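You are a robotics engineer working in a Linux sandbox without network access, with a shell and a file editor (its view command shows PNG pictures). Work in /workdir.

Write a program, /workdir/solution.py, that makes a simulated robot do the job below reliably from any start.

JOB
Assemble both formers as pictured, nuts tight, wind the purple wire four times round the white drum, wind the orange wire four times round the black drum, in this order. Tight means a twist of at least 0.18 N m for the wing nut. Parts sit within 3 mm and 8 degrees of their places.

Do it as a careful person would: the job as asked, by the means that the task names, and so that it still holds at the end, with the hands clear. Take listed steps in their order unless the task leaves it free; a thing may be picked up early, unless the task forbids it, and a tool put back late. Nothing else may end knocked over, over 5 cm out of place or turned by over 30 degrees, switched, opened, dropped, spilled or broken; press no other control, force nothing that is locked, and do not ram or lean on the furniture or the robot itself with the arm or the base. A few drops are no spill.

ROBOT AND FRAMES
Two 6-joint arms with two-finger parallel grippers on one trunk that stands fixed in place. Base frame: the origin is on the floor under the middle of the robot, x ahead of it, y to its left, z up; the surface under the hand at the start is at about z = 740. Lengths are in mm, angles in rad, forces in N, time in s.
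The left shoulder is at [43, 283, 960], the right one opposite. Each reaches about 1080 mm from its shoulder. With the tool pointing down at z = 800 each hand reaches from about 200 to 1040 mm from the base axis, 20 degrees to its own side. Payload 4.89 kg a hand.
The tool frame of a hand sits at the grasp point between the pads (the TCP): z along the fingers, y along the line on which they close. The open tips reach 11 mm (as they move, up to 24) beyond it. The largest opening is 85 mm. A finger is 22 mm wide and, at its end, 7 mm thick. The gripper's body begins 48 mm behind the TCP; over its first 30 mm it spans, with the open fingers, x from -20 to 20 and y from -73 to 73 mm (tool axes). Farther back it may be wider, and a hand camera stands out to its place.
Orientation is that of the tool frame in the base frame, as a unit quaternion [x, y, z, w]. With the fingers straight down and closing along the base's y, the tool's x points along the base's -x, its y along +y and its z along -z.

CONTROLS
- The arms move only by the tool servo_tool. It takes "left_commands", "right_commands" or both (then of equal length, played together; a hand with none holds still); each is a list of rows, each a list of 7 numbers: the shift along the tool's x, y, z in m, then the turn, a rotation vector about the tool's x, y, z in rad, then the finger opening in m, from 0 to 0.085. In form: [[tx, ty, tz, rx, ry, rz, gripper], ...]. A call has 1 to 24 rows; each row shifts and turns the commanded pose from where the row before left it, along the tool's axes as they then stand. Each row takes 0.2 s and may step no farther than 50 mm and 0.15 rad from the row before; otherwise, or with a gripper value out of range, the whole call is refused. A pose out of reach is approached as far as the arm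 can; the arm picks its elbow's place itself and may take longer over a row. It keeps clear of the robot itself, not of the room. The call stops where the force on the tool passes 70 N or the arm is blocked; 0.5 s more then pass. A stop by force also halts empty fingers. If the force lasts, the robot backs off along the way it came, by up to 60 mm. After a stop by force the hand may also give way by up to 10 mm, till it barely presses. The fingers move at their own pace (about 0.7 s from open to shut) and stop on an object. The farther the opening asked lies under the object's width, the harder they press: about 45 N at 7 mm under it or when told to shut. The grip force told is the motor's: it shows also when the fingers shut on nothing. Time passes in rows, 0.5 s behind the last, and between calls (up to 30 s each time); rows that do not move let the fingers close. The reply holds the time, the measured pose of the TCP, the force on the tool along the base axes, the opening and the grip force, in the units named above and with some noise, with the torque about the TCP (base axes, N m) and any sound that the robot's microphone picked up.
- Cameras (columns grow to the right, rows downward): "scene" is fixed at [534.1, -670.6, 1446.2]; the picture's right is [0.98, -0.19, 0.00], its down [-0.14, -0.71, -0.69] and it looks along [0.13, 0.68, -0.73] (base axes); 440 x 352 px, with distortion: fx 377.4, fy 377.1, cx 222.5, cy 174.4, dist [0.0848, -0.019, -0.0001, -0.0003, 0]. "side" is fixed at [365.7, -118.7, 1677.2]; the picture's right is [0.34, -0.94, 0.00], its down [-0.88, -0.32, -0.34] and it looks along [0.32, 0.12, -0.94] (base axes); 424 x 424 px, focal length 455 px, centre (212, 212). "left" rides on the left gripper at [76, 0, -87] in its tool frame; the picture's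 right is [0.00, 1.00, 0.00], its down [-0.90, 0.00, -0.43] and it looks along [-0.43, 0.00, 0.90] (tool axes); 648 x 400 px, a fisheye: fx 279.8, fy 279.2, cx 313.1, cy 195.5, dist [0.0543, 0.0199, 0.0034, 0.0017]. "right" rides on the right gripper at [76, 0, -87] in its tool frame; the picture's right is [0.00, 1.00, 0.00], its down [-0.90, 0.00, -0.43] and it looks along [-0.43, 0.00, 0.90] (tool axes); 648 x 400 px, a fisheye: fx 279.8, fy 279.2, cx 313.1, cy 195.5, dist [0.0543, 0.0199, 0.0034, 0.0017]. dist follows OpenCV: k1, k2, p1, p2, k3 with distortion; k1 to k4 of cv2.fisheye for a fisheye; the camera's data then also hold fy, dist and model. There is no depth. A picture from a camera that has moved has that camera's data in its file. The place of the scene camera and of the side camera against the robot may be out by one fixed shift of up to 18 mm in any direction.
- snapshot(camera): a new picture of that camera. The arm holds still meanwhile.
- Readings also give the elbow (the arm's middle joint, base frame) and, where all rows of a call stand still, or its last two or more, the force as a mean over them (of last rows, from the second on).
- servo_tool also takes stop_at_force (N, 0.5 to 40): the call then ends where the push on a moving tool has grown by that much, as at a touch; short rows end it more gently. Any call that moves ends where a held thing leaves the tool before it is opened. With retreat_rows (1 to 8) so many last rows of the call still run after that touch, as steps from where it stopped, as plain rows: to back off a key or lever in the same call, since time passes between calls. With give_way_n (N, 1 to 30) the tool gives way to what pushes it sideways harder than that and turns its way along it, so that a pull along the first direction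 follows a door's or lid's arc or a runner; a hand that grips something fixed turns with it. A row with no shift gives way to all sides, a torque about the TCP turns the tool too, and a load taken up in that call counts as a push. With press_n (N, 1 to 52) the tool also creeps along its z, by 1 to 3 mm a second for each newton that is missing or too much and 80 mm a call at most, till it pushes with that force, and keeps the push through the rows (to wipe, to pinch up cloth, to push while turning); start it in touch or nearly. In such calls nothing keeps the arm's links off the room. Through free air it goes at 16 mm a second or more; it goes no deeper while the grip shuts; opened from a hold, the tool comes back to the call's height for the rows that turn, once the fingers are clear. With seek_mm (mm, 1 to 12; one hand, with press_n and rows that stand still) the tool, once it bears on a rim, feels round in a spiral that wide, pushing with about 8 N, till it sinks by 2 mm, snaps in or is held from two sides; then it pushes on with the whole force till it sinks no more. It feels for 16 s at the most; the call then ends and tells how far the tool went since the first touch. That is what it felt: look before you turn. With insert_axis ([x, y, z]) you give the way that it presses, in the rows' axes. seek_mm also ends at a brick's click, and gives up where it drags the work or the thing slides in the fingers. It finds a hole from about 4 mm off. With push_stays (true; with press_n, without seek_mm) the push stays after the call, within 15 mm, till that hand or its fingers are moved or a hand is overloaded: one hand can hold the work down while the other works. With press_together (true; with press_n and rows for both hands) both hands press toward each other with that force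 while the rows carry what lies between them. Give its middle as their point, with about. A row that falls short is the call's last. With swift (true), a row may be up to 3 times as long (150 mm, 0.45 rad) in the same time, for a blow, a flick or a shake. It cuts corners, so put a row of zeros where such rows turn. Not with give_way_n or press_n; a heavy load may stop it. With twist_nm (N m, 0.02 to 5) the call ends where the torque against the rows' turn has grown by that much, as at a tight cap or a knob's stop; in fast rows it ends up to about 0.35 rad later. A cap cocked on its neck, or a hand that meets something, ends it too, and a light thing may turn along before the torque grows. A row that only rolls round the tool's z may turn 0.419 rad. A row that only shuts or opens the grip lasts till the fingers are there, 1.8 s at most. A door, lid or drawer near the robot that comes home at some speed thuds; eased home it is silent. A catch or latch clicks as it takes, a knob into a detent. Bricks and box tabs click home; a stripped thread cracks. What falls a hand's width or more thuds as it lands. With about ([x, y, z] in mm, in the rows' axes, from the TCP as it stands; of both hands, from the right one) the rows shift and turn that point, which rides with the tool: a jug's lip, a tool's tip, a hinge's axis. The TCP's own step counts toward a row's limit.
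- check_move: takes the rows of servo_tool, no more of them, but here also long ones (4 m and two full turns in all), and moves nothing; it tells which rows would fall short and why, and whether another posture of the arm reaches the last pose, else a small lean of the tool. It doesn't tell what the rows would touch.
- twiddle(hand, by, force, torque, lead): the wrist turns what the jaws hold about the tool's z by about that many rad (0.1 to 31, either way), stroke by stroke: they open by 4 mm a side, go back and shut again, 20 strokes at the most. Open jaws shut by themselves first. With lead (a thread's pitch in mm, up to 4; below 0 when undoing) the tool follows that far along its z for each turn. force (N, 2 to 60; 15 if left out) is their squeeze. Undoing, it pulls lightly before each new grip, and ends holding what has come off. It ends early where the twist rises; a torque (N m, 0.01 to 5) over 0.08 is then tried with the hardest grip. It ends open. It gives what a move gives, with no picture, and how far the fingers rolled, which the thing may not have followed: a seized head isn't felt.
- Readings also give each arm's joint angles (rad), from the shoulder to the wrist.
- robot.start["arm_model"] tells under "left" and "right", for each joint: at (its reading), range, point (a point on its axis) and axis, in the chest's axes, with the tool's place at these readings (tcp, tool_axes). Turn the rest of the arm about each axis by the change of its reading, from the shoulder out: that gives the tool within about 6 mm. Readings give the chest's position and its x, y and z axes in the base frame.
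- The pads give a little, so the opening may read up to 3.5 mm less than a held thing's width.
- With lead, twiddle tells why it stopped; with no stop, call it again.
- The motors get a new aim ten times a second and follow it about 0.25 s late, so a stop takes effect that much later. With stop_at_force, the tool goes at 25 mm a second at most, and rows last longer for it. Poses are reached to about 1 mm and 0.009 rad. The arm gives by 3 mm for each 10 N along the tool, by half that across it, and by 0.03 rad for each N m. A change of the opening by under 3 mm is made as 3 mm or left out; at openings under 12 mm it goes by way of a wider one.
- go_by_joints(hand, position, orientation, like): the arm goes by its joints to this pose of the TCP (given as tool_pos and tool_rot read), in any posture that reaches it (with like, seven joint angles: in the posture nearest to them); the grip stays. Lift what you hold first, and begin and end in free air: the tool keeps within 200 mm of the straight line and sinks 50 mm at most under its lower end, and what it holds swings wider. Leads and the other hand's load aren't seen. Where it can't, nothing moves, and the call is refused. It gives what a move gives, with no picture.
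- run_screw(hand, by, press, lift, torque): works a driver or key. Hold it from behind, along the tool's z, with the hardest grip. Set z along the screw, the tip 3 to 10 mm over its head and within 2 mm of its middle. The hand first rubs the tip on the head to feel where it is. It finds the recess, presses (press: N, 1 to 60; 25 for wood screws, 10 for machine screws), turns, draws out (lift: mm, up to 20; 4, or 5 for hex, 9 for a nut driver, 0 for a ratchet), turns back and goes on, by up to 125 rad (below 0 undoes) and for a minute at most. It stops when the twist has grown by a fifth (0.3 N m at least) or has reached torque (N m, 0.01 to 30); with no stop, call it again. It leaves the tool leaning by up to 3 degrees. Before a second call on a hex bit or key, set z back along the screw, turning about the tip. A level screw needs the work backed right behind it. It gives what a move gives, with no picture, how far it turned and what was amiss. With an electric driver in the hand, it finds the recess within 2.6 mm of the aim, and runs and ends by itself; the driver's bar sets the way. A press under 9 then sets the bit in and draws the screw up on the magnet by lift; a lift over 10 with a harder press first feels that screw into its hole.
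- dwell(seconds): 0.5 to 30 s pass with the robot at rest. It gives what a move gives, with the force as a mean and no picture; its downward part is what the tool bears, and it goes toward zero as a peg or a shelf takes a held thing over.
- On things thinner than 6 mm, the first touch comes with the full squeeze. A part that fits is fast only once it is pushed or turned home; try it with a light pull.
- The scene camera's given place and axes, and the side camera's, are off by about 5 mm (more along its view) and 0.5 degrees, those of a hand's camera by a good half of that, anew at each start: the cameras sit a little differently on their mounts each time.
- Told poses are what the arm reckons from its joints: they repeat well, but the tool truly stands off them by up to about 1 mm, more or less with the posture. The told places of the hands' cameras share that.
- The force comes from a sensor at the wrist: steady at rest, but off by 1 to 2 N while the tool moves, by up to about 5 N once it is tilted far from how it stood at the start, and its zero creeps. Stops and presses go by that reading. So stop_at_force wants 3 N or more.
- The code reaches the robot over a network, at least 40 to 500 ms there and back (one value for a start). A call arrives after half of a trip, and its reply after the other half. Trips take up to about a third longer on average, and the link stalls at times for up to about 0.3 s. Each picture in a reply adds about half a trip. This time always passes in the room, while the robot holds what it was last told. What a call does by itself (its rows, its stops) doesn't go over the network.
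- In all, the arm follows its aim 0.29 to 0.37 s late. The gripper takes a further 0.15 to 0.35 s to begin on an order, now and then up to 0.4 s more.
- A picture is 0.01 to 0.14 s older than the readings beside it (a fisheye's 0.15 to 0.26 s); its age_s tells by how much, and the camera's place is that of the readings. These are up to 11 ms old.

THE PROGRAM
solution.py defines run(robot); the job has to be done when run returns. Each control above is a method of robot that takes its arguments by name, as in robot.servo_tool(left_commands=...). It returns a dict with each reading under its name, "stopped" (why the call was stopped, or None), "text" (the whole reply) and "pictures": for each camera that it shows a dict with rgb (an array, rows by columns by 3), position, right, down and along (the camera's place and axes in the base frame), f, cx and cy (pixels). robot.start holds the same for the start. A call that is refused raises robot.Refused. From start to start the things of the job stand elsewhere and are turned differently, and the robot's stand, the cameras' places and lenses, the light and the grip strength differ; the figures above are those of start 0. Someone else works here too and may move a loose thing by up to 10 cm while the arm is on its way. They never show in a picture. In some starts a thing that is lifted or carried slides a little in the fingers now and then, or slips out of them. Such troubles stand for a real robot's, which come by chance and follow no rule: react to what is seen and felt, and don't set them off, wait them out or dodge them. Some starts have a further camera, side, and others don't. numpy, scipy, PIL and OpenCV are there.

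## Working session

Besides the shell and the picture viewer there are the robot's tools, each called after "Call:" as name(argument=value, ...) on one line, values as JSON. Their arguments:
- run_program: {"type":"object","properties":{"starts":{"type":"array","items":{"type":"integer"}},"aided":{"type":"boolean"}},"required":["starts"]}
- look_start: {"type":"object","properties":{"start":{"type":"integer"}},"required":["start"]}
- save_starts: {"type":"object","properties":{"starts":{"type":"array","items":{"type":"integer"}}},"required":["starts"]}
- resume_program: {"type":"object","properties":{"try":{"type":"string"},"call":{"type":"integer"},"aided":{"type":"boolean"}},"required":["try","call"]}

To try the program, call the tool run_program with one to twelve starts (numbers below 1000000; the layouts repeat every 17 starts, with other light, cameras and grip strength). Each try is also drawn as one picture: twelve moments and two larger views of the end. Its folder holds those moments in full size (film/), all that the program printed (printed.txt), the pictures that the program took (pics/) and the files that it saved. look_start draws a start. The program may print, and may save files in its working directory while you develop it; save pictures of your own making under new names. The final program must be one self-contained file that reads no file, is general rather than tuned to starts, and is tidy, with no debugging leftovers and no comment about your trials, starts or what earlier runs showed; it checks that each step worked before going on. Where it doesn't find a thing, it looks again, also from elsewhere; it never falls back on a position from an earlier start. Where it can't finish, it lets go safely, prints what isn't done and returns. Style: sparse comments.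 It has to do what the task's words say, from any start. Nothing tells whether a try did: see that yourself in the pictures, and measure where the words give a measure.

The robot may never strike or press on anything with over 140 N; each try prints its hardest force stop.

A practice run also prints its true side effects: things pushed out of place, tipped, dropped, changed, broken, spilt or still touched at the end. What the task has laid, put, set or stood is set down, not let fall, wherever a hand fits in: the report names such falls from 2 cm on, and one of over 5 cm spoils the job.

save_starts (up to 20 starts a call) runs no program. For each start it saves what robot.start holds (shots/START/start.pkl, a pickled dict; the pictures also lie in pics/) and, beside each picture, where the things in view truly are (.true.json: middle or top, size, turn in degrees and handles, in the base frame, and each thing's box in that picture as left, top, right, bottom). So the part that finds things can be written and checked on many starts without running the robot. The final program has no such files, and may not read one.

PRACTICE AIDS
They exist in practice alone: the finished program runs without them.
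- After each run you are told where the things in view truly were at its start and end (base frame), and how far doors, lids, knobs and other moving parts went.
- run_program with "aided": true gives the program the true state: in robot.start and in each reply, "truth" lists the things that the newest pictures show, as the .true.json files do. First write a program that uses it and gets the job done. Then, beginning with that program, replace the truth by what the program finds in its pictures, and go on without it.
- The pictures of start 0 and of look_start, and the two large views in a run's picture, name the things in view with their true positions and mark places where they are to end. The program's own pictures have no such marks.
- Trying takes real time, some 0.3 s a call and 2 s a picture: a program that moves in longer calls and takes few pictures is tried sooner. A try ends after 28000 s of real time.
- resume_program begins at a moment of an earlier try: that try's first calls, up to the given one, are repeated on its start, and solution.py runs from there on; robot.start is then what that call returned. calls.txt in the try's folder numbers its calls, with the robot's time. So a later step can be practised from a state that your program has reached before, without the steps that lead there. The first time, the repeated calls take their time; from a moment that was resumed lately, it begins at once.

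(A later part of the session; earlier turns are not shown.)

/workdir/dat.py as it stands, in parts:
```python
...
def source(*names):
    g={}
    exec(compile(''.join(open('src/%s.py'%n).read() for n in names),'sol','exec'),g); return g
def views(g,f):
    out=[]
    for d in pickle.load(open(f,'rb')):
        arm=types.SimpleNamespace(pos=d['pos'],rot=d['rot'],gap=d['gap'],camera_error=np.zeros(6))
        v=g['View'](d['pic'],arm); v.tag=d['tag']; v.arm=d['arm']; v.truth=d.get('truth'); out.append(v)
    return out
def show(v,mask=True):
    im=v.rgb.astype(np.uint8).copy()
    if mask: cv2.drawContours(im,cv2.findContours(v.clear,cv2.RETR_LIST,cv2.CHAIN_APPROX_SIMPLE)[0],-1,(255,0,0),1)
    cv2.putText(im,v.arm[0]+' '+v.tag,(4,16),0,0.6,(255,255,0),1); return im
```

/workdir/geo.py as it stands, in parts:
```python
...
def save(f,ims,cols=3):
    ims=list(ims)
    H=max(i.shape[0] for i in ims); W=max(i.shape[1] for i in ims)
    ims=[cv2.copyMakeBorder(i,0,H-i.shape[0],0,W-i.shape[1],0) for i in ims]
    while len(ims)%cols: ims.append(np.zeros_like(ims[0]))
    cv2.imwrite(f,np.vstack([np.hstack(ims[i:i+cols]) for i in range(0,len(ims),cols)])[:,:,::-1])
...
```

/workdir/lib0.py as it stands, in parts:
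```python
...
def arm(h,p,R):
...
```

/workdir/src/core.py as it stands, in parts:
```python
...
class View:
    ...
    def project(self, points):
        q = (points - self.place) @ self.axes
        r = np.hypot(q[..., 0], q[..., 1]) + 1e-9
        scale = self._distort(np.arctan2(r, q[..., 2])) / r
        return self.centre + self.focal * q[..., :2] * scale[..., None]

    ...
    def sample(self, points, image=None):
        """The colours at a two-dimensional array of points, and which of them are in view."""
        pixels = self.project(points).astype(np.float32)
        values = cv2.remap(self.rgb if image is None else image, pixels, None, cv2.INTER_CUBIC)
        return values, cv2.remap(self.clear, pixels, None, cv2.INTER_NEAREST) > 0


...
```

```bash
cd /workdir && cat dat.py geo.py mos.py crop.py; sed -n '/^def run/,$p' solution.py | head -150
```

```text
import pickle, glob, types, numpy as np, cv2
from geo import save
def source(*names):
    g={}
    exec(compile(''.join(open('src/%s.py'%n).read() for n in names),'sol','exec'),g); return g
def views(g,f):
    out=[]
    for d in pickle.load(open(f,'rb')):
        arm=types.SimpleNamespace(pos=d['pos'],rot=d['rot'],gap=d['gap'],camera_error=np.zeros(6))
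        v=g['View'](d['pic'],arm); v.tag=d['tag']; v.arm=d['arm']; v.truth=d.get('truth'); out.append(v)
    return out
def show(v,mask=True):
    im=v.rgb.astype(np.uint8).copy()
    if mask: cv2.drawContours(im,cv2.findContours(v.clear,cv2.RETR_LIST,cv2.CHAIN_APPROX_SIMPLE)[0],-1,(255,0,0),1)
    cv2.putText(im,v.arm[0]+' '+v.tag,(4,16),0,0.6,(255,255,0),1); return im
import numpy as np, cv2, json, pickle, glob
def load(f):
    f=f[:-4] if f.endswith('.png') else f
    c=json.load(open(f+'.json'))
    for k in ('position','right','down','along'): c[k]=np.array(c[k],float)
    c['rgb']=cv2.imread(f+'.png')[:,:,::-1].copy(); return c
def project(c,P):
    P=np.asarray(P,float); d=P-c['position']
    x,y,z=d@c['right'],d@c['down'],d@c['along']
    k=c.get('dist'); fy=c.get('fy',c['f'])
    if c.get('model')=='fisheye':
        r=np.hypot(x,y)+1e-9; t=np.arctan2(r,z); t2=t*t
        s=t*(1+t2*(k[0]+t2*(k[1]+t2*(k[2]+t2*k[3]))))/r
        u,v=x*s,y*s
    else:
        u,v=x/z,y/z
        if k is not None:
            r2=u*u+v*v; s=1+r2*(k[0]+r2*(k[1]+r2*k[4]))
            u,v=u*s+2*k[2]*u*v+k[3]*(r2+2*u*u),v*s+k[2]*(r2+2*v*v)+2*k[3]*u*v
    return np.stack([c['cx']+c['f']*u,c['cy']+fy*v],-1)
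def ray(c,uv):
    uv=np.asarray(uv,float); u=(uv[...,0]-c['cx'])/c['f']; v=(uv[...,1]-c['cy'])/c.get('fy',c['f']); k=c.get('dist')
    if c.get('model')=='fisheye':
        rd=np.hypot(u,v)+1e-9; t=rd.copy()
        for _ in range(12):
            t2=t*t; t=t-(t*(1+t2*(k[0]+t2*(k[1]+t2*(k[2]+t2*k[3]))))-rd)/(1+t2*(3*k[0]+t2*(5*k[1]+t2*(7*k[2]+t2*9*k[3]))))
        x,y,z=np.sin(t)*u/rd,np.sin(t)*v/rd,np.cos(t)
    else:
        x,y=u,v
        if k is not None:
            for _ in range(12):
                r2=x*x+y*y; s=1+r2*(k[0]+r2*(k[1]+r2*k[4])); x,y=u/s,v/s
        z=np.ones_like(x)
    d=x[...,None]*c['right']+y[...,None]*c['down']+z[...,None]*c['along']
    return d/np.linalg.norm(d,axis=-1,keepdims=True)
def hit(c,uv,z):
    d=ray(c,uv); return c['position']+d*((z-c['position'][2])/d[...,2])[...,None]
def ortho(c,cx,cy,z,half,res):
    # rows: -x, columns: -y (as seen from above with the robot at the bottom)
    n=int(2*half/res); a=(np.arange(n)-n/2)*res
    X=cx-a[:,None]+0*a[None,:]; Y=cy-a[None,:]+0*a[:,None]
    uv=project(c,np.stack([X,Y,np.full_like(X,z)],-1)).astype(np.float32)
    return cv2.remap(c['rgb'],uv[...,0],uv[...,1],cv2.INTER_CUBIC)
def grid(im,cx,cy,half,res,step=10):
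    im=im.copy(); n=im.shape[0]
    for x in np.arange(np.ceil((cx-half)/step)*step,cx+half,step):
        r=int(round((cx-x)/res+n/2)); cv2.line(im,(0,r),(8,r),(255,0,0),1); cv2.putText(im,'%d'%x,(9,r+4),0,0.35,(255,0,0),1)
        for y in np.arange(np.ceil((cy-half)/step)*step,cy+half,step):
            q=int(round((cy-y)/res+n/2)); cv2.circle(im,(q,r),1,(255,0,0),-1)
    for y in np.arange(np.ceil((cy-half)/step)*step,cy+half,step):
        q=int(round((cy-y)/res+n/2)); cv2.putText(im,'%d'%y,(q-10,12),0,0.35,(255,0,0),1)
    return im
def tri(cs,uvs):
    A=np.zeros((3,3));b=np.zeros(3)
    for c,uv in zip(cs,uvs):
        d=ray(c,np.array(uv,float)); M=np.eye(3)-np.outer(d,d); A+=M; b+=M@c['position']
    return np.linalg.solve(A,b)
def save(f,ims,cols=3):
    ims=list(ims)
    H=max(i.shape[0] for i in ims); W=max(i.shape[1] for i in ims)
    ims=[cv2.copyMakeBorder(i,0,H-i.shape[0],0,W-i.shape[1],0) for i in ims]
    while len(ims)%cols: ims.append(np.zeros_like(ims[0]))
    cv2.imwrite(f,np.vstack([np.hstack(ims[i:i+cols]) for i in range(0,len(ims),cols)])[:,:,::-1])
def vertical(c,P,half,z0,z1,res):
    # picture of the vertical plane through P that faces the camera
    d=np.array(P[:2],float)-c['position'][:2]; d/=np.linalg.norm(d); s=np.array([d[1],-d[0]])
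    a=np.arange(-half,half,res); z=np.arange(z1,z0,-res)
    Q=np.zeros((len(z),len(a),3)); Q[...,0]=P[0]+s[0]*a[None]; Q[...,1]=P[1]+s[1]*a[None]; Q[...,2]=z[:,None]
    uv=project(c,Q).astype(np.float32); im=cv2.remap(c['rgb'],uv[...,0],uv[...,1],cv2.INTER_CUBIC)
    for zz in range(int(z0),int(z1),5):
        r=int((z1-zz)/res); cv2.line(im,(0,r),(10,r),(255,0,0),1); cv2.putText(im,'%d'%zz,(11,r+4),0,0.35,(255,0,0),1)
        for aa in range(-int(half//5*5),int(half),5): cv2.circle(im,(int((aa+half)/res),r),1,(255,0,0),-1)
    return im
import sys, cv2, numpy as np
def mosaic(files, out, cols=3, scale=1.0):
    ims=[]
    for f in files:
        im=cv2.imread(f); im=cv2.resize(im,None,fx=scale,fy=scale,interpolation=cv2.INTER_CUBIC)
        cv2.putText(im,f.split('/')[-1][:-4],(4,16),0,0.5,(0,255,255),1); ims.append(im)
    H=max(i.shape[0] for i in ims); W=max(i.shape[1] for i in ims)
    ims=[cv2.copyMakeBorder(i,0,H-i.shape[0],0,W-i.shape[1],0) for i in ims]
    while len(ims)%cols: ims.append(np.zeros_like(ims[0]))
    cv2.imwrite(out,np.vstack([np.hstack(ims[i:i+cols]) for i in range(0,len(ims),cols)]))
if __name__=='__main__':
    mosaic(sys.argv[4:],sys.argv[1],int(sys.argv[2]),float(sys.argv[3]))
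import sys, cv2, numpy as np
from geo import *
# crop.py out cols scale half x y z files
out=sys.argv[1]; cols=int(sys.argv[2]); sc=float(sys.argv[3]); half=int(sys.argv[4]); P=np.array(list(map(float,sys.argv[5:8])))
ims=[]
for f in sys.argv[8:]:
    c=load(f); uv=project(c,P)
    im=cv2.getRectSubPix(c['rgb'],(2*half,2*half),(float(uv[0]),float(uv[1])))
    im=cv2.resize(im,None,fx=sc,fy=sc,interpolation=cv2.INTER_CUBIC); cv2.putText(im,f.split('/')[-1][:-4],(4,16),0,0.5,(255,255,0),1); ims.append(im)
save(out,ims,cols)
def run(robot):
    L, R = Arm(robot, 'left'), Arm(robot, 'right')
    data = []
    def truth(r, name): return [t for t in r['truth'] if t['name'] == name]
    def shoot(arm, tag):
        r = robot.snapshot(camera=arm.name)
        data.append(dict(tag=tag, arm=arm.name, pic=r['pictures'][arm.name], pos=arm.pos, rot=arm.rot, gap=arm.gap, truth=r['truth']))
        return r
    def park(arm): arm.travel([430, 430 * arm.side, 1020], 0.0, (0, 0), 900, 85)
    T = robot.start['truth']
    end = {}
    for n in ('purple wire', 'orange wire'):
        cs = np.array([t for t in T if t['name'] == n][0]['corners']); cs = cs[np.argsort(cs[:, 0])[:2]]
        end[n] = cs[np.argmin(cs[:, 1] * (1 if n[0] == 'p' else -1))]
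    big = end['purple wire'][:2] + [130, 0]; mid = big - [0, 110]
    parts = [t for t in T if t['name'] in ('white drum', 'black drum', 'keeper star', 'wing nut')]
    for arm, other, wire in ((L, R, 'purple wire'), (R, L, 'orange wire')):
        park(other)
        post = mid + [0, 110 * arm.side]
        for k, tg in enumerate(([680, 80 * arm.side], post + [130, 30 * arm.side], post + [-80, 0])):
            arm.travel(*arm.viewpoint(at(tg, 740), 430 if k == 0 else 360, 0.0), 900, 85); shoot(arm, 'survey%d' % k)
        pan = arm.pan(post); tg = at(post - [0, 35 * arm.side], 748)
        for k, (dy, tilt, dist) in enumerate(((0, 0, 230), (-1.9, 0.3, 260), (-0.6, 0.4, 230), (1.0, 0.3, 260), (2.4, 0.2, 230))):
            yaw = pan + dy
            vp = arm.viewpoint(tg, dist, yaw, tilt * heading(yaw + PI * (k % 2))[:2])
            if vp is None: print('no view', k); continue
            arm.travel(*vp, 880); shoot(arm, 'calib%d' % k)
        for t in parts:
            c = np.array(t['centre'])
            if (c[1] > mid[1]) != (arm.side > 0): continue
            c[2] = t['foot_top_z'][1] - (9 if 'nut' in t['name'] else 0)
            for k, (dist, yaw) in enumerate(((240, arm.pan(c)), (200, arm.pan(c) + wrap(rad(t['yaw']) - arm.pan(c), PI)))):
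                vp = arm.viewpoint(c, dist, yaw)
                if vp is None: print('no view', t['name']); continue
                arm.travel(*vp, 860); shoot(arm, 'part%d %s' % (k, t['name']))
        for w in end:
            arm.travel(*arm.viewpoint(at(end[w] + [0, 25 if w[0] == 'p' else -25, 0], 741), 230, arm.pan(end[w])), 880); shoot(arm, w)
    park(R)
    pickle.dump(data, open('data.pkl', 'wb'))
```

View /workdir/start0/pics/000_scene.png

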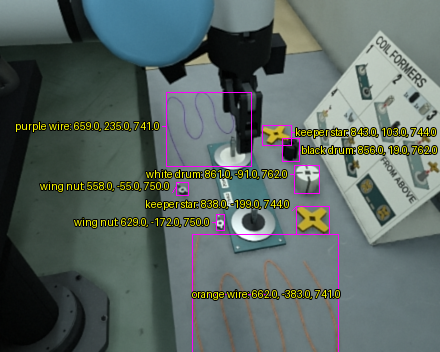

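```bash
cd /workdir && python -c "
from dat import *
g=source('core')
V=views(g,'runs/023_start24/data.pkl')
print([(v.arm[0],v.tag) for v in V])
save('v/a.png',[show(v) for v in V if v.arm=='left'][:9],3)
import json
print(json.dumps(V[0].truth)[:3000])
"; cat lib0.py
```

```text
[('l', 'survey0'), ('l', 'survey1'), ('l', 'survey2'), ('l', 'calib0'), ('l', 'calib1'), ('l', 'calib2'), ('l', 'calib3'), ('l', 'calib4'), ('l', 'part0 keeper star'), ('l', 'part1 keeper star'), ('l', 'purple wire'), ('l', 'orange wire'), ('r', 'survey0'), ('r', 'survey1'), ('r', 'survey2'), ('r', 'calib0'), ('r', 'calib1'), ('r', 'calib2'), ('r', 'calib3'), ('r', 'calib4'), ('r', 'part0 white drum'), ('r', 'part1 white drum'), ('r', 'part0 black drum'), ('r', 'part1 black drum'), ('r', 'part0 keeper star'), ('r', 'part1 keeper star'), ('r', 'part0 wing nut'), ('r', 'part1 wing nut'), ('r', 'part0 wing nut'), ('r', 'part1 wing nut'), ('r', 'purple wire'), ('r', 'orange wire')]
[{"name": "white drum", "centre": [920.0, -221.0, 762.0], "size": [54.0, 54.0, 45.0], "yaw": 105.0, "tilt": 0, "foot_top_z": [740.0, 785.0]}, {"name": "keeper star", "centre": [870.0, -6.0, 744.0], "size": [69.0, 69.0, 9.0], "yaw": -49.0, "tilt": 0, "foot_top_z": [740.0, 749.0]}, {"name": "black drum", "centre": [839.0, -133.0, 762.0], "size": [42.0, 42.0, 45.0], "yaw": -152.0, "tilt": 0, "foot_top_z": [740.0, 785.0]}, {"name": "keeper star", "centre": [891.0, -334.0, 744.0], "size": [69.0, 69.0, 9.0], "yaw": 172.0, "tilt": 0, "foot_top_z": [740.0, 749.0]}, {"name": "wing nut", "centre": [677.0, -211.0, 750.0], "size": [40.0, 18.0, 20.0], "yaw": -27.0, "tilt": 0, "foot_top_z": [740.0, 760.0]}, {"name": "wing nut", "centre": [644.0, -153.0, 750.0], "size": [40.0, 18.0, 20.0], "yaw": 150.0, "tilt": 0, "foot_top_z": [740.0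, 760.0]}, {"name": "purple wire", "centre": [709.0, 185.0, 741.0], "corners": [[833.0, 105.0, 741.0], [820.0, 290.0, 741.0], [616.0, 296.0, 741.0], [623.0, -15.0, 741.0]], "top_z": 741.0}, {"name": "orange wire", "centre": [712.0, -433.0, 741.0], "corners": [[834.0, -345.0, 741.0], [627.0, -235.0, 741.0], [614.0, -529.0, 741.0], [811.0, -543.0, 741.0]], "top_z": 741.0}]
import numpy as np, cv2, pickle, json
from scipy.spatial.transform import Rotation as Rot

def down(yaw=0.0):
    return Rot.from_euler('z', yaw).as_matrix() @ np.diag([-1.0, 1.0, -1.0])

class Bot:
    def __init__(s, robot):
        s.r = robot; s.last = robot.start
        if 'left_tool_pos' not in s.last: s.last = robot.dwell(seconds=0.5)
        s.p = {h: np.array(s.last[h+'_tool_pos'], float) for h in ('left','right')}
        s.R = {h: Rot.from_quat(s.last[h+'_tool_rot']).as_matrix() for h in ('left','right')}
        s.g = {h: min(85., s.last[h+'_finger_gap']) for h in ('left','right')}
    def rows(s, h, p, R, g=None, step=45., turn=0.14):
        p0, R0 = s.p[h], s.R[h]
        g = s.g[h] if g is None else g
        rv = Rot.from_matrix(R0.T @ R).as_rotvec()
        n = int(max(1, np.ceil(np.linalg.norm(p-p0)/step), np.ceil(np.linalg.norm(rv)/turn)))
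        out = []; Rc = R0
        for i in range(n):
            out.append(list(Rc.T @ (p-p0)/n/1000) + list(rv/n) + [g/1000])
            Rc = Rc @ Rot.from_rotvec(rv/n).as_matrix()
        return out
    def go(s, h, p=None, R=None, g=None, step=45., turn=0.14, again=2, **kw):
        p = s.p[h] if p is None else np.array(p, float); R = s.R[h] if R is None else R
        rows = s.rows(h, p, R, g, step, turn)
        for i in range(0, len(rows), 24):
            s.last = s.r.servo_tool(**{h+'_commands': rows[i:i+24]}, **kw)
            if s.last['stopped']: break
        s.p[h], s.R[h] = p, R
        if g is not None: s.g[h] = g
        off = np.linalg.norm(np.array(s.last[h+'_tool_pos'])-p)
        if s.last['stopped']: s.sync(h)
        elif off > 4:
            print('OFF', p, [l for l in s.last['text'].split('\n') if 'reach' in l]); s.sync(h)
            if again: return s.go(h, p, R, g, step, turn, again-1, **kw)
        return s.last
    def sync(s, h):
        s.p[h] = np.array(s.last[h+'_tool_pos'], float)
        s.R[h] = Rot.from_quat(s.last[h+'_tool_rot']).as_matrix()

import time
class T(Bot):
    def __init__(s, robot):
        Bot.__init__(s, robot); s.t0=time.time()
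    def snap(s,*hs):
        for h in hs: r=s.r.snapshot(camera=h)
        return r
    def rep(s, n, h='left'):
        r=s.last; print(n, 't',r['time_s'], 'wall %.0f'%(time.time()-s.t0), r[h+'_tool_pos'], 'yaw %.1f'%np.degrees(np.arctan2(*(Rot.from_quat(r[h+'_tool_rot']).as_matrix()[:2,1]*[-1,1]))), r[h+'_force'], r[h+'_ft_torque'], r[h+'_finger_gap'], r[h+'_finger_force'], (r['stopped'] or '')[:90], [l for l in r['text'].split('\n') if not l.startswith(('left_','right_','chest','time_s','left joints','right joints','stopped'))])
    def hold(s,h,g,n=1,**kw):
        s.last=s.r.servo_tool(**{h+'_commands':[[0,0,0,0,0,0,g/1000]]*n},**kw); s.g[h]=g
        if kw: s.sync(h)
    def find(s,h,name,near):
        c=[t for t in s.snap(h)['truth'] if t['name']==name]
        return min(c,key=lambda t:np.hypot(t['centre'][0]-near[0],t['centre'][1]-near[1]))
d=np.radians
def wrap(a,m): return (a+m/2)%m-m/2
def look_at(cam, target, xdir):
    # tool pose whose camera is at cam and looks at target
    a=np.array(target,float)-cam; a/=np.linalg.norm(a)
    dn=-np.array(xdir,float); dn-=a*(dn@a); dn/=np.linalg.norm(dn); rt=np.cross(dn,a)
    C=np.array([[0,1,0],[-0.9023,0,-0.4311],[-0.4311,0,0.9023]]).T
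    R=np.stack([rt,dn,a],1)@C.T
    return np.array(cam)-R@np.array([76.6,0,-86.6]), R
def path(b,h,ps,Rs=None,g=None,**kw):
    rows=[]
    for i,p in enumerate(ps):
        R=b.R[h] if Rs is None else Rs[i]
        rows+=b.rows(h,np.array(p,float),R,g,49,0.149); b.p[h]=np.array(p,float); b.R[h]=R
    for i in range(0,len(rows),24):
        b.last=b.r.servo_tool(**{h+'_commands':rows[i:i+24]},**kw)
        if b.last['stopped']: b.sync(h); break
SIDE={'left':1.0,'right':-1.0}
def tilted(psi,beta):
    return Rot.from_euler('z',psi).as_matrix()@Rot.from_euler('y',-beta).as_matrix()@down(0)
def arm(h,p,R):
    # stretch of the arm (mm) and the angle of its last joint
    m=SIDE[h]; w=np.array(p,float)-242*R[:,2]-[60,420*m,960]
    r=np.hypot(w[0],w[1]); pan=np.arctan2(w[1],w[0])+m*np.arcsin(min(1,134.1/r))
    u=np.array([np.cos(pan),np.sin(pan),0]); n=np.array([-u[1],u[0],0])
    a5=np.cross(R[:,2],n); a5/=np.linalg.norm(a5)
    w4=w-100*a5
    q6=m*np.arctan2(-(a5@R[:,1]),-(a5@R[:,0]))
    return np.hypot(w4@u,w4[2]),q6,pan
```

View /workdir/v/a.png

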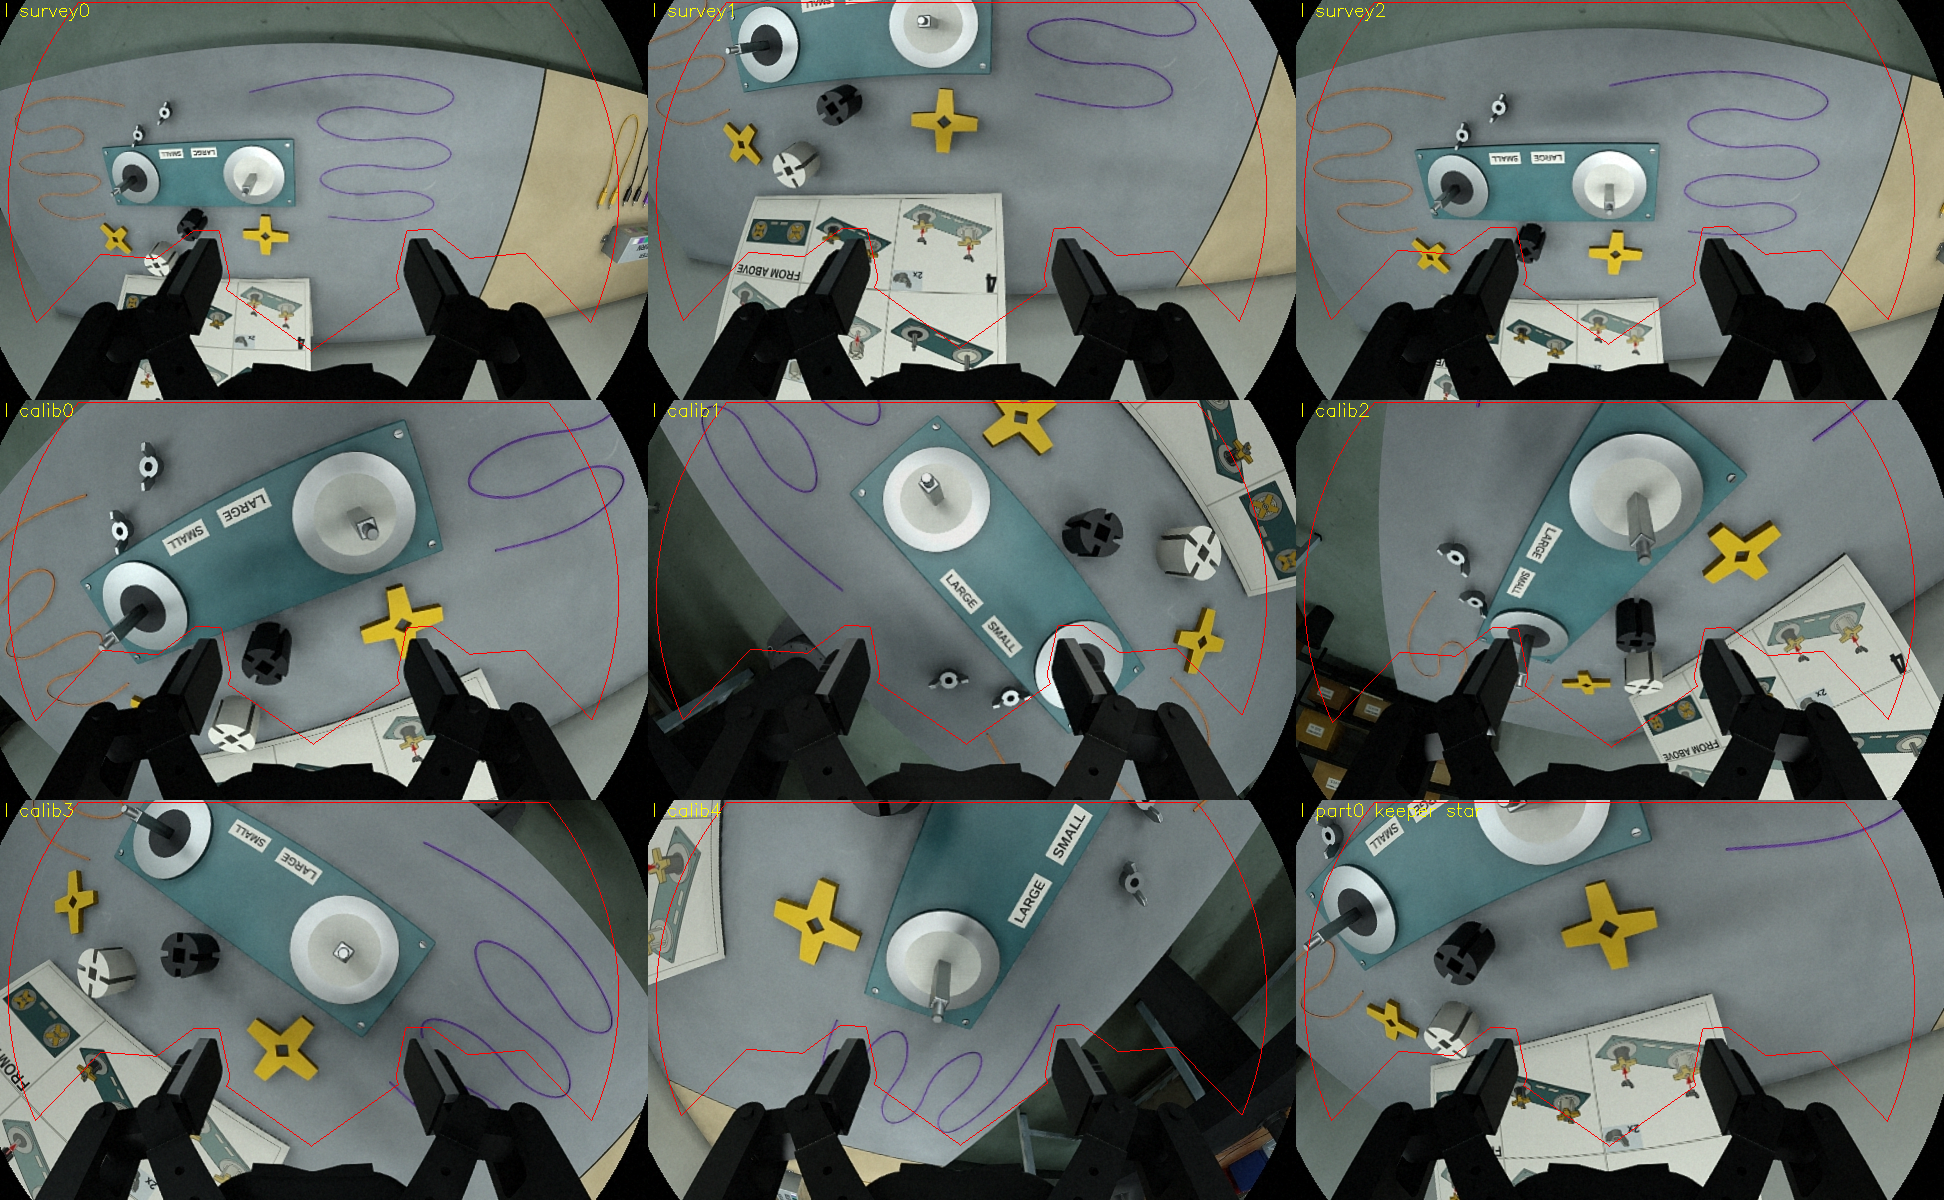

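```bash
cd /workdir && python -c "
from dat import *
g=source('core')
ims=[]
im=cv2.imread('start0/pics/000_side.png')[:,:,::-1]
ims.append(cv2.resize(im,None,fx=2,fy=2,interpolation=cv2.INTER_CUBIC))
V=views(g,'runs/023_start24/data.pkl')
v=[v for v in V if v.tag=='survey1'][1]
ims.append(cv2.resize(v.rgb.astype(np.uint8)[::-1,::-1],None,fx=1.8,fy=1.8,interpolation=cv2.INTER_CUBIC))
save('v/a.png',ims,2)
"; ls runs/002_start0/pics | head -30
```

```text
000_left.json
000_left.png
000_right.json
000_right.png
000_scene.json
000_scene.png
000_side.json
000_side.png
007_left.json
007_left.png
```

View /workdir/v/a.png

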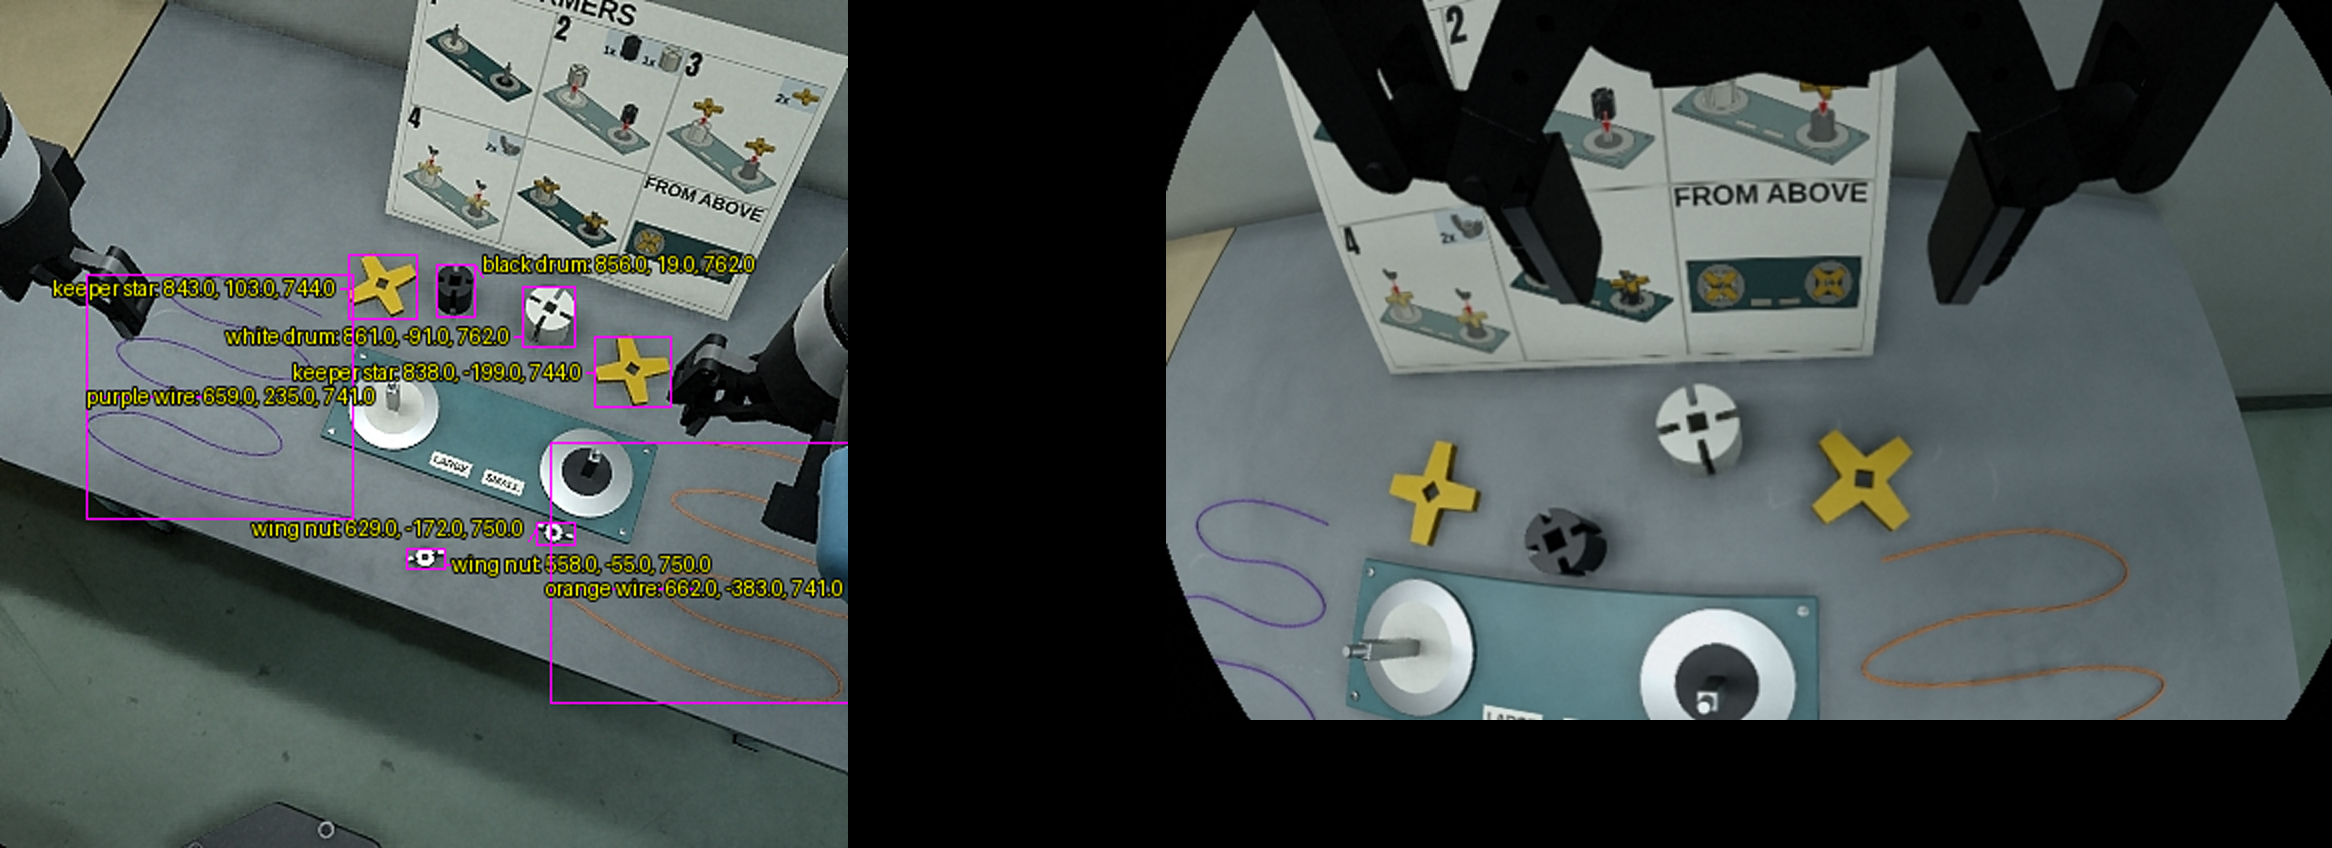

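```bash
cd /workdir && cat > t2.py <<'EOF'
from dat import *
g=source('core')
fs=sorted(glob.glob('runs/02[23]_start*/data.pkl'),key=lambda f:int(f.split('start')[1].split('/')[0]))
ims=[]
def grid(c,hx,hy,res,z):
    x=np.arange(-hx,hx,res); y=np.arange(-hy,hy,res)
    P=np.zeros((len(x),len(y),3)); P[...,0]=c[0]-x[:,None]; P[...,1]=c[1]-y[None]; P[...,2]=z; return P
for f in fs:
    V=views(g,f)
    for v in V:
        if v.tag=='survey0':
            P=grid((760,0),260,520,2.0,745); im,ok=v.sample(P)
            im=np.clip(im,0,255); med=np.median(im[ok],0)
            T=[t for t in v.truth if t['name']=='purple wire']
            print(f[5:16],v.arm,med)
            im[~ok]*=0.3
            if v.arm=='left' or 1: ims.append(im.astype(np.uint8))
save('v/a.png',ims[0::2],4)
save('v/b.png',ims[1::2],4)
EOF
python t2.py
```

```text
023_start17 left [121.577675 142.62509  155.07684 ]
023_start17 right [128.11699 145.07266 152.48041]
022_start18 left [132.80925 149.6725  154.92676]
022_start18 right [119.41626 132.56651 135.37257]
022_start19 left [125.39027 138.50488 144.9678 ]
022_start19 right [144.52722 156.78351 168.34143]
023_start20 left [156.80005 161.75562 156.66884]
023_start20 right [151.76398 156.45442 152.7328 ]
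022_start21 left [103.01702 124.68598 135.65373]
022_start21 right [136.65982 149.6397  154.35065]
023_start22 left [124.06979 133.80432 135.07516]
023_start22 right [ 94.997986 102.39135  103.44936 ]
022_start23 left [125.532   125.71089 119.10713]
022_start23 right [126.76688  132.90717  126.015594]
023_start24 left [124.7808  134.29744 134.45001]
023_start24 right [118.09878 129.1775  130.36356]
023_start25 left [113.08531  126.799866 131.2344  ]
023_start25 right [122.27687 138.489   145.6325 ]
023_start26 left [120.78919 124.70389 123.08149]
023_start26 right [121.66366  123.08345  122.323326]
023_start27 left [117.21747 128.75673 132.28508]
023_start27 right [110.77792 119.2281  121.15396]
023_start28 left [113.56218 129.71408 139.8667 ]
023_start28 right [118.43878 136.69266 153.78195]
023_start29 left [100.91011 116.19371 127.02119]
023_start29 right [117.785034 133.41135  144.11978 ]
023_start30 left [116.20671 129.25989 132.66202]
023_start30 right [114.16828  124.458015 124.91154 ]
023_start31 left [131.13727 137.08943 131.50763]
023_start31 right [121.36981 131.9307  130.66264]
023_start32 left [138.77777 125.69847 111.5007 ]
023_start32 right [113.08738 129.4555  133.99924]
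```

View /workdir/v/a.png

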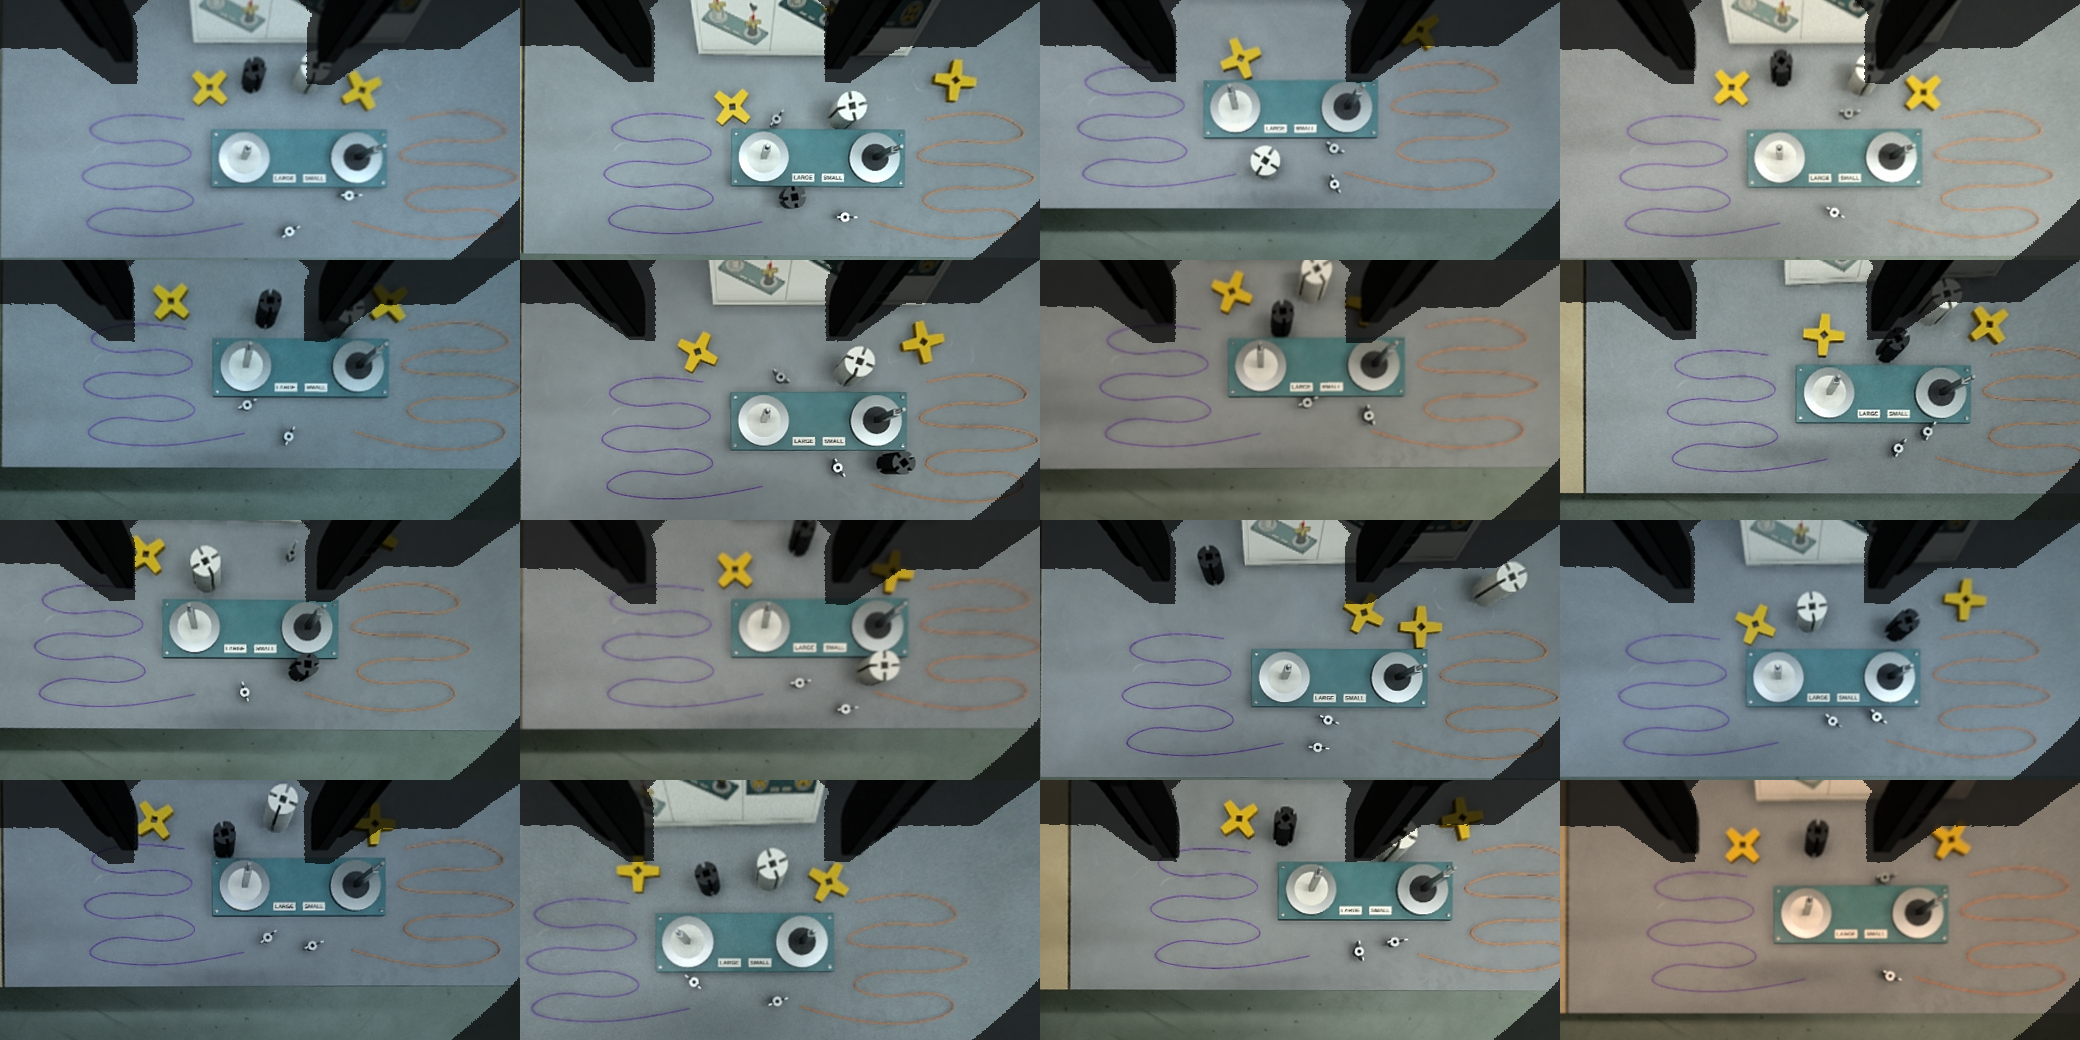

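```bash
cd /workdir && cat >> dat.py <<'EOF'
FS=sorted(glob.glob('runs/02[23]_start*/data.pkl'),key=lambda f:int(f.split('start')[1].split('/')[0]))
def num(f): return int(f.split('start')[1].split('/')[0])
def grid(c,hx,hy,res,z):
    x=np.arange(-hx,hx,res); y=np.arange(-hy,hy,res)
    P=np.zeros((len(x),len(y),3)); P[...,0]=c[0]-x[:,None]; P[...,1]=c[1]-y[None]; P[...,2]=z; return P
def u8(a): return np.clip(a,0,255).astype(np.uint8)
def target(v):
    name=v.tag[6:]; d=np.array([0,np.sin(0.0),0])
    c=[t for t in v.truth if t['name']==name]
    want=v.centre+[0,-70]
    return min(c,key=lambda t:np.linalg.norm(v.project(np.array(t['centre'],float))-want)) if c else None
EOF
cat > t2.py <<'EOF'
from dat import *
g=source('core')
ims={}
for f in FS:
    V=views(g,f)
    for v in V:
        if v.tag.startswith('part'):
            t=target(v)
            if t is None: continue
            c=np.array(t['centre']); n=t['name']
            z=t['foot_top_z'][1]-(9 if 'nut' in n else 0)
            h={'wing nut':30,'keeper star':60}.get(n,45)
            im,ok=v.sample(grid(c,h,h,h/90,z)); im=u8(im)
            cv2.putText(im,'%d %s'%(num(f),v.tag[:5]),(2,12),0,0.4,(255,255,0),1)
            ims.setdefault(n,[]).append(im)
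save('v/a.png',ims['wing nut'],11)
save('v/b.png',ims['white drum']+ims['black drum'],11)
EOF
python t2.py
```

```text
(no output)
```

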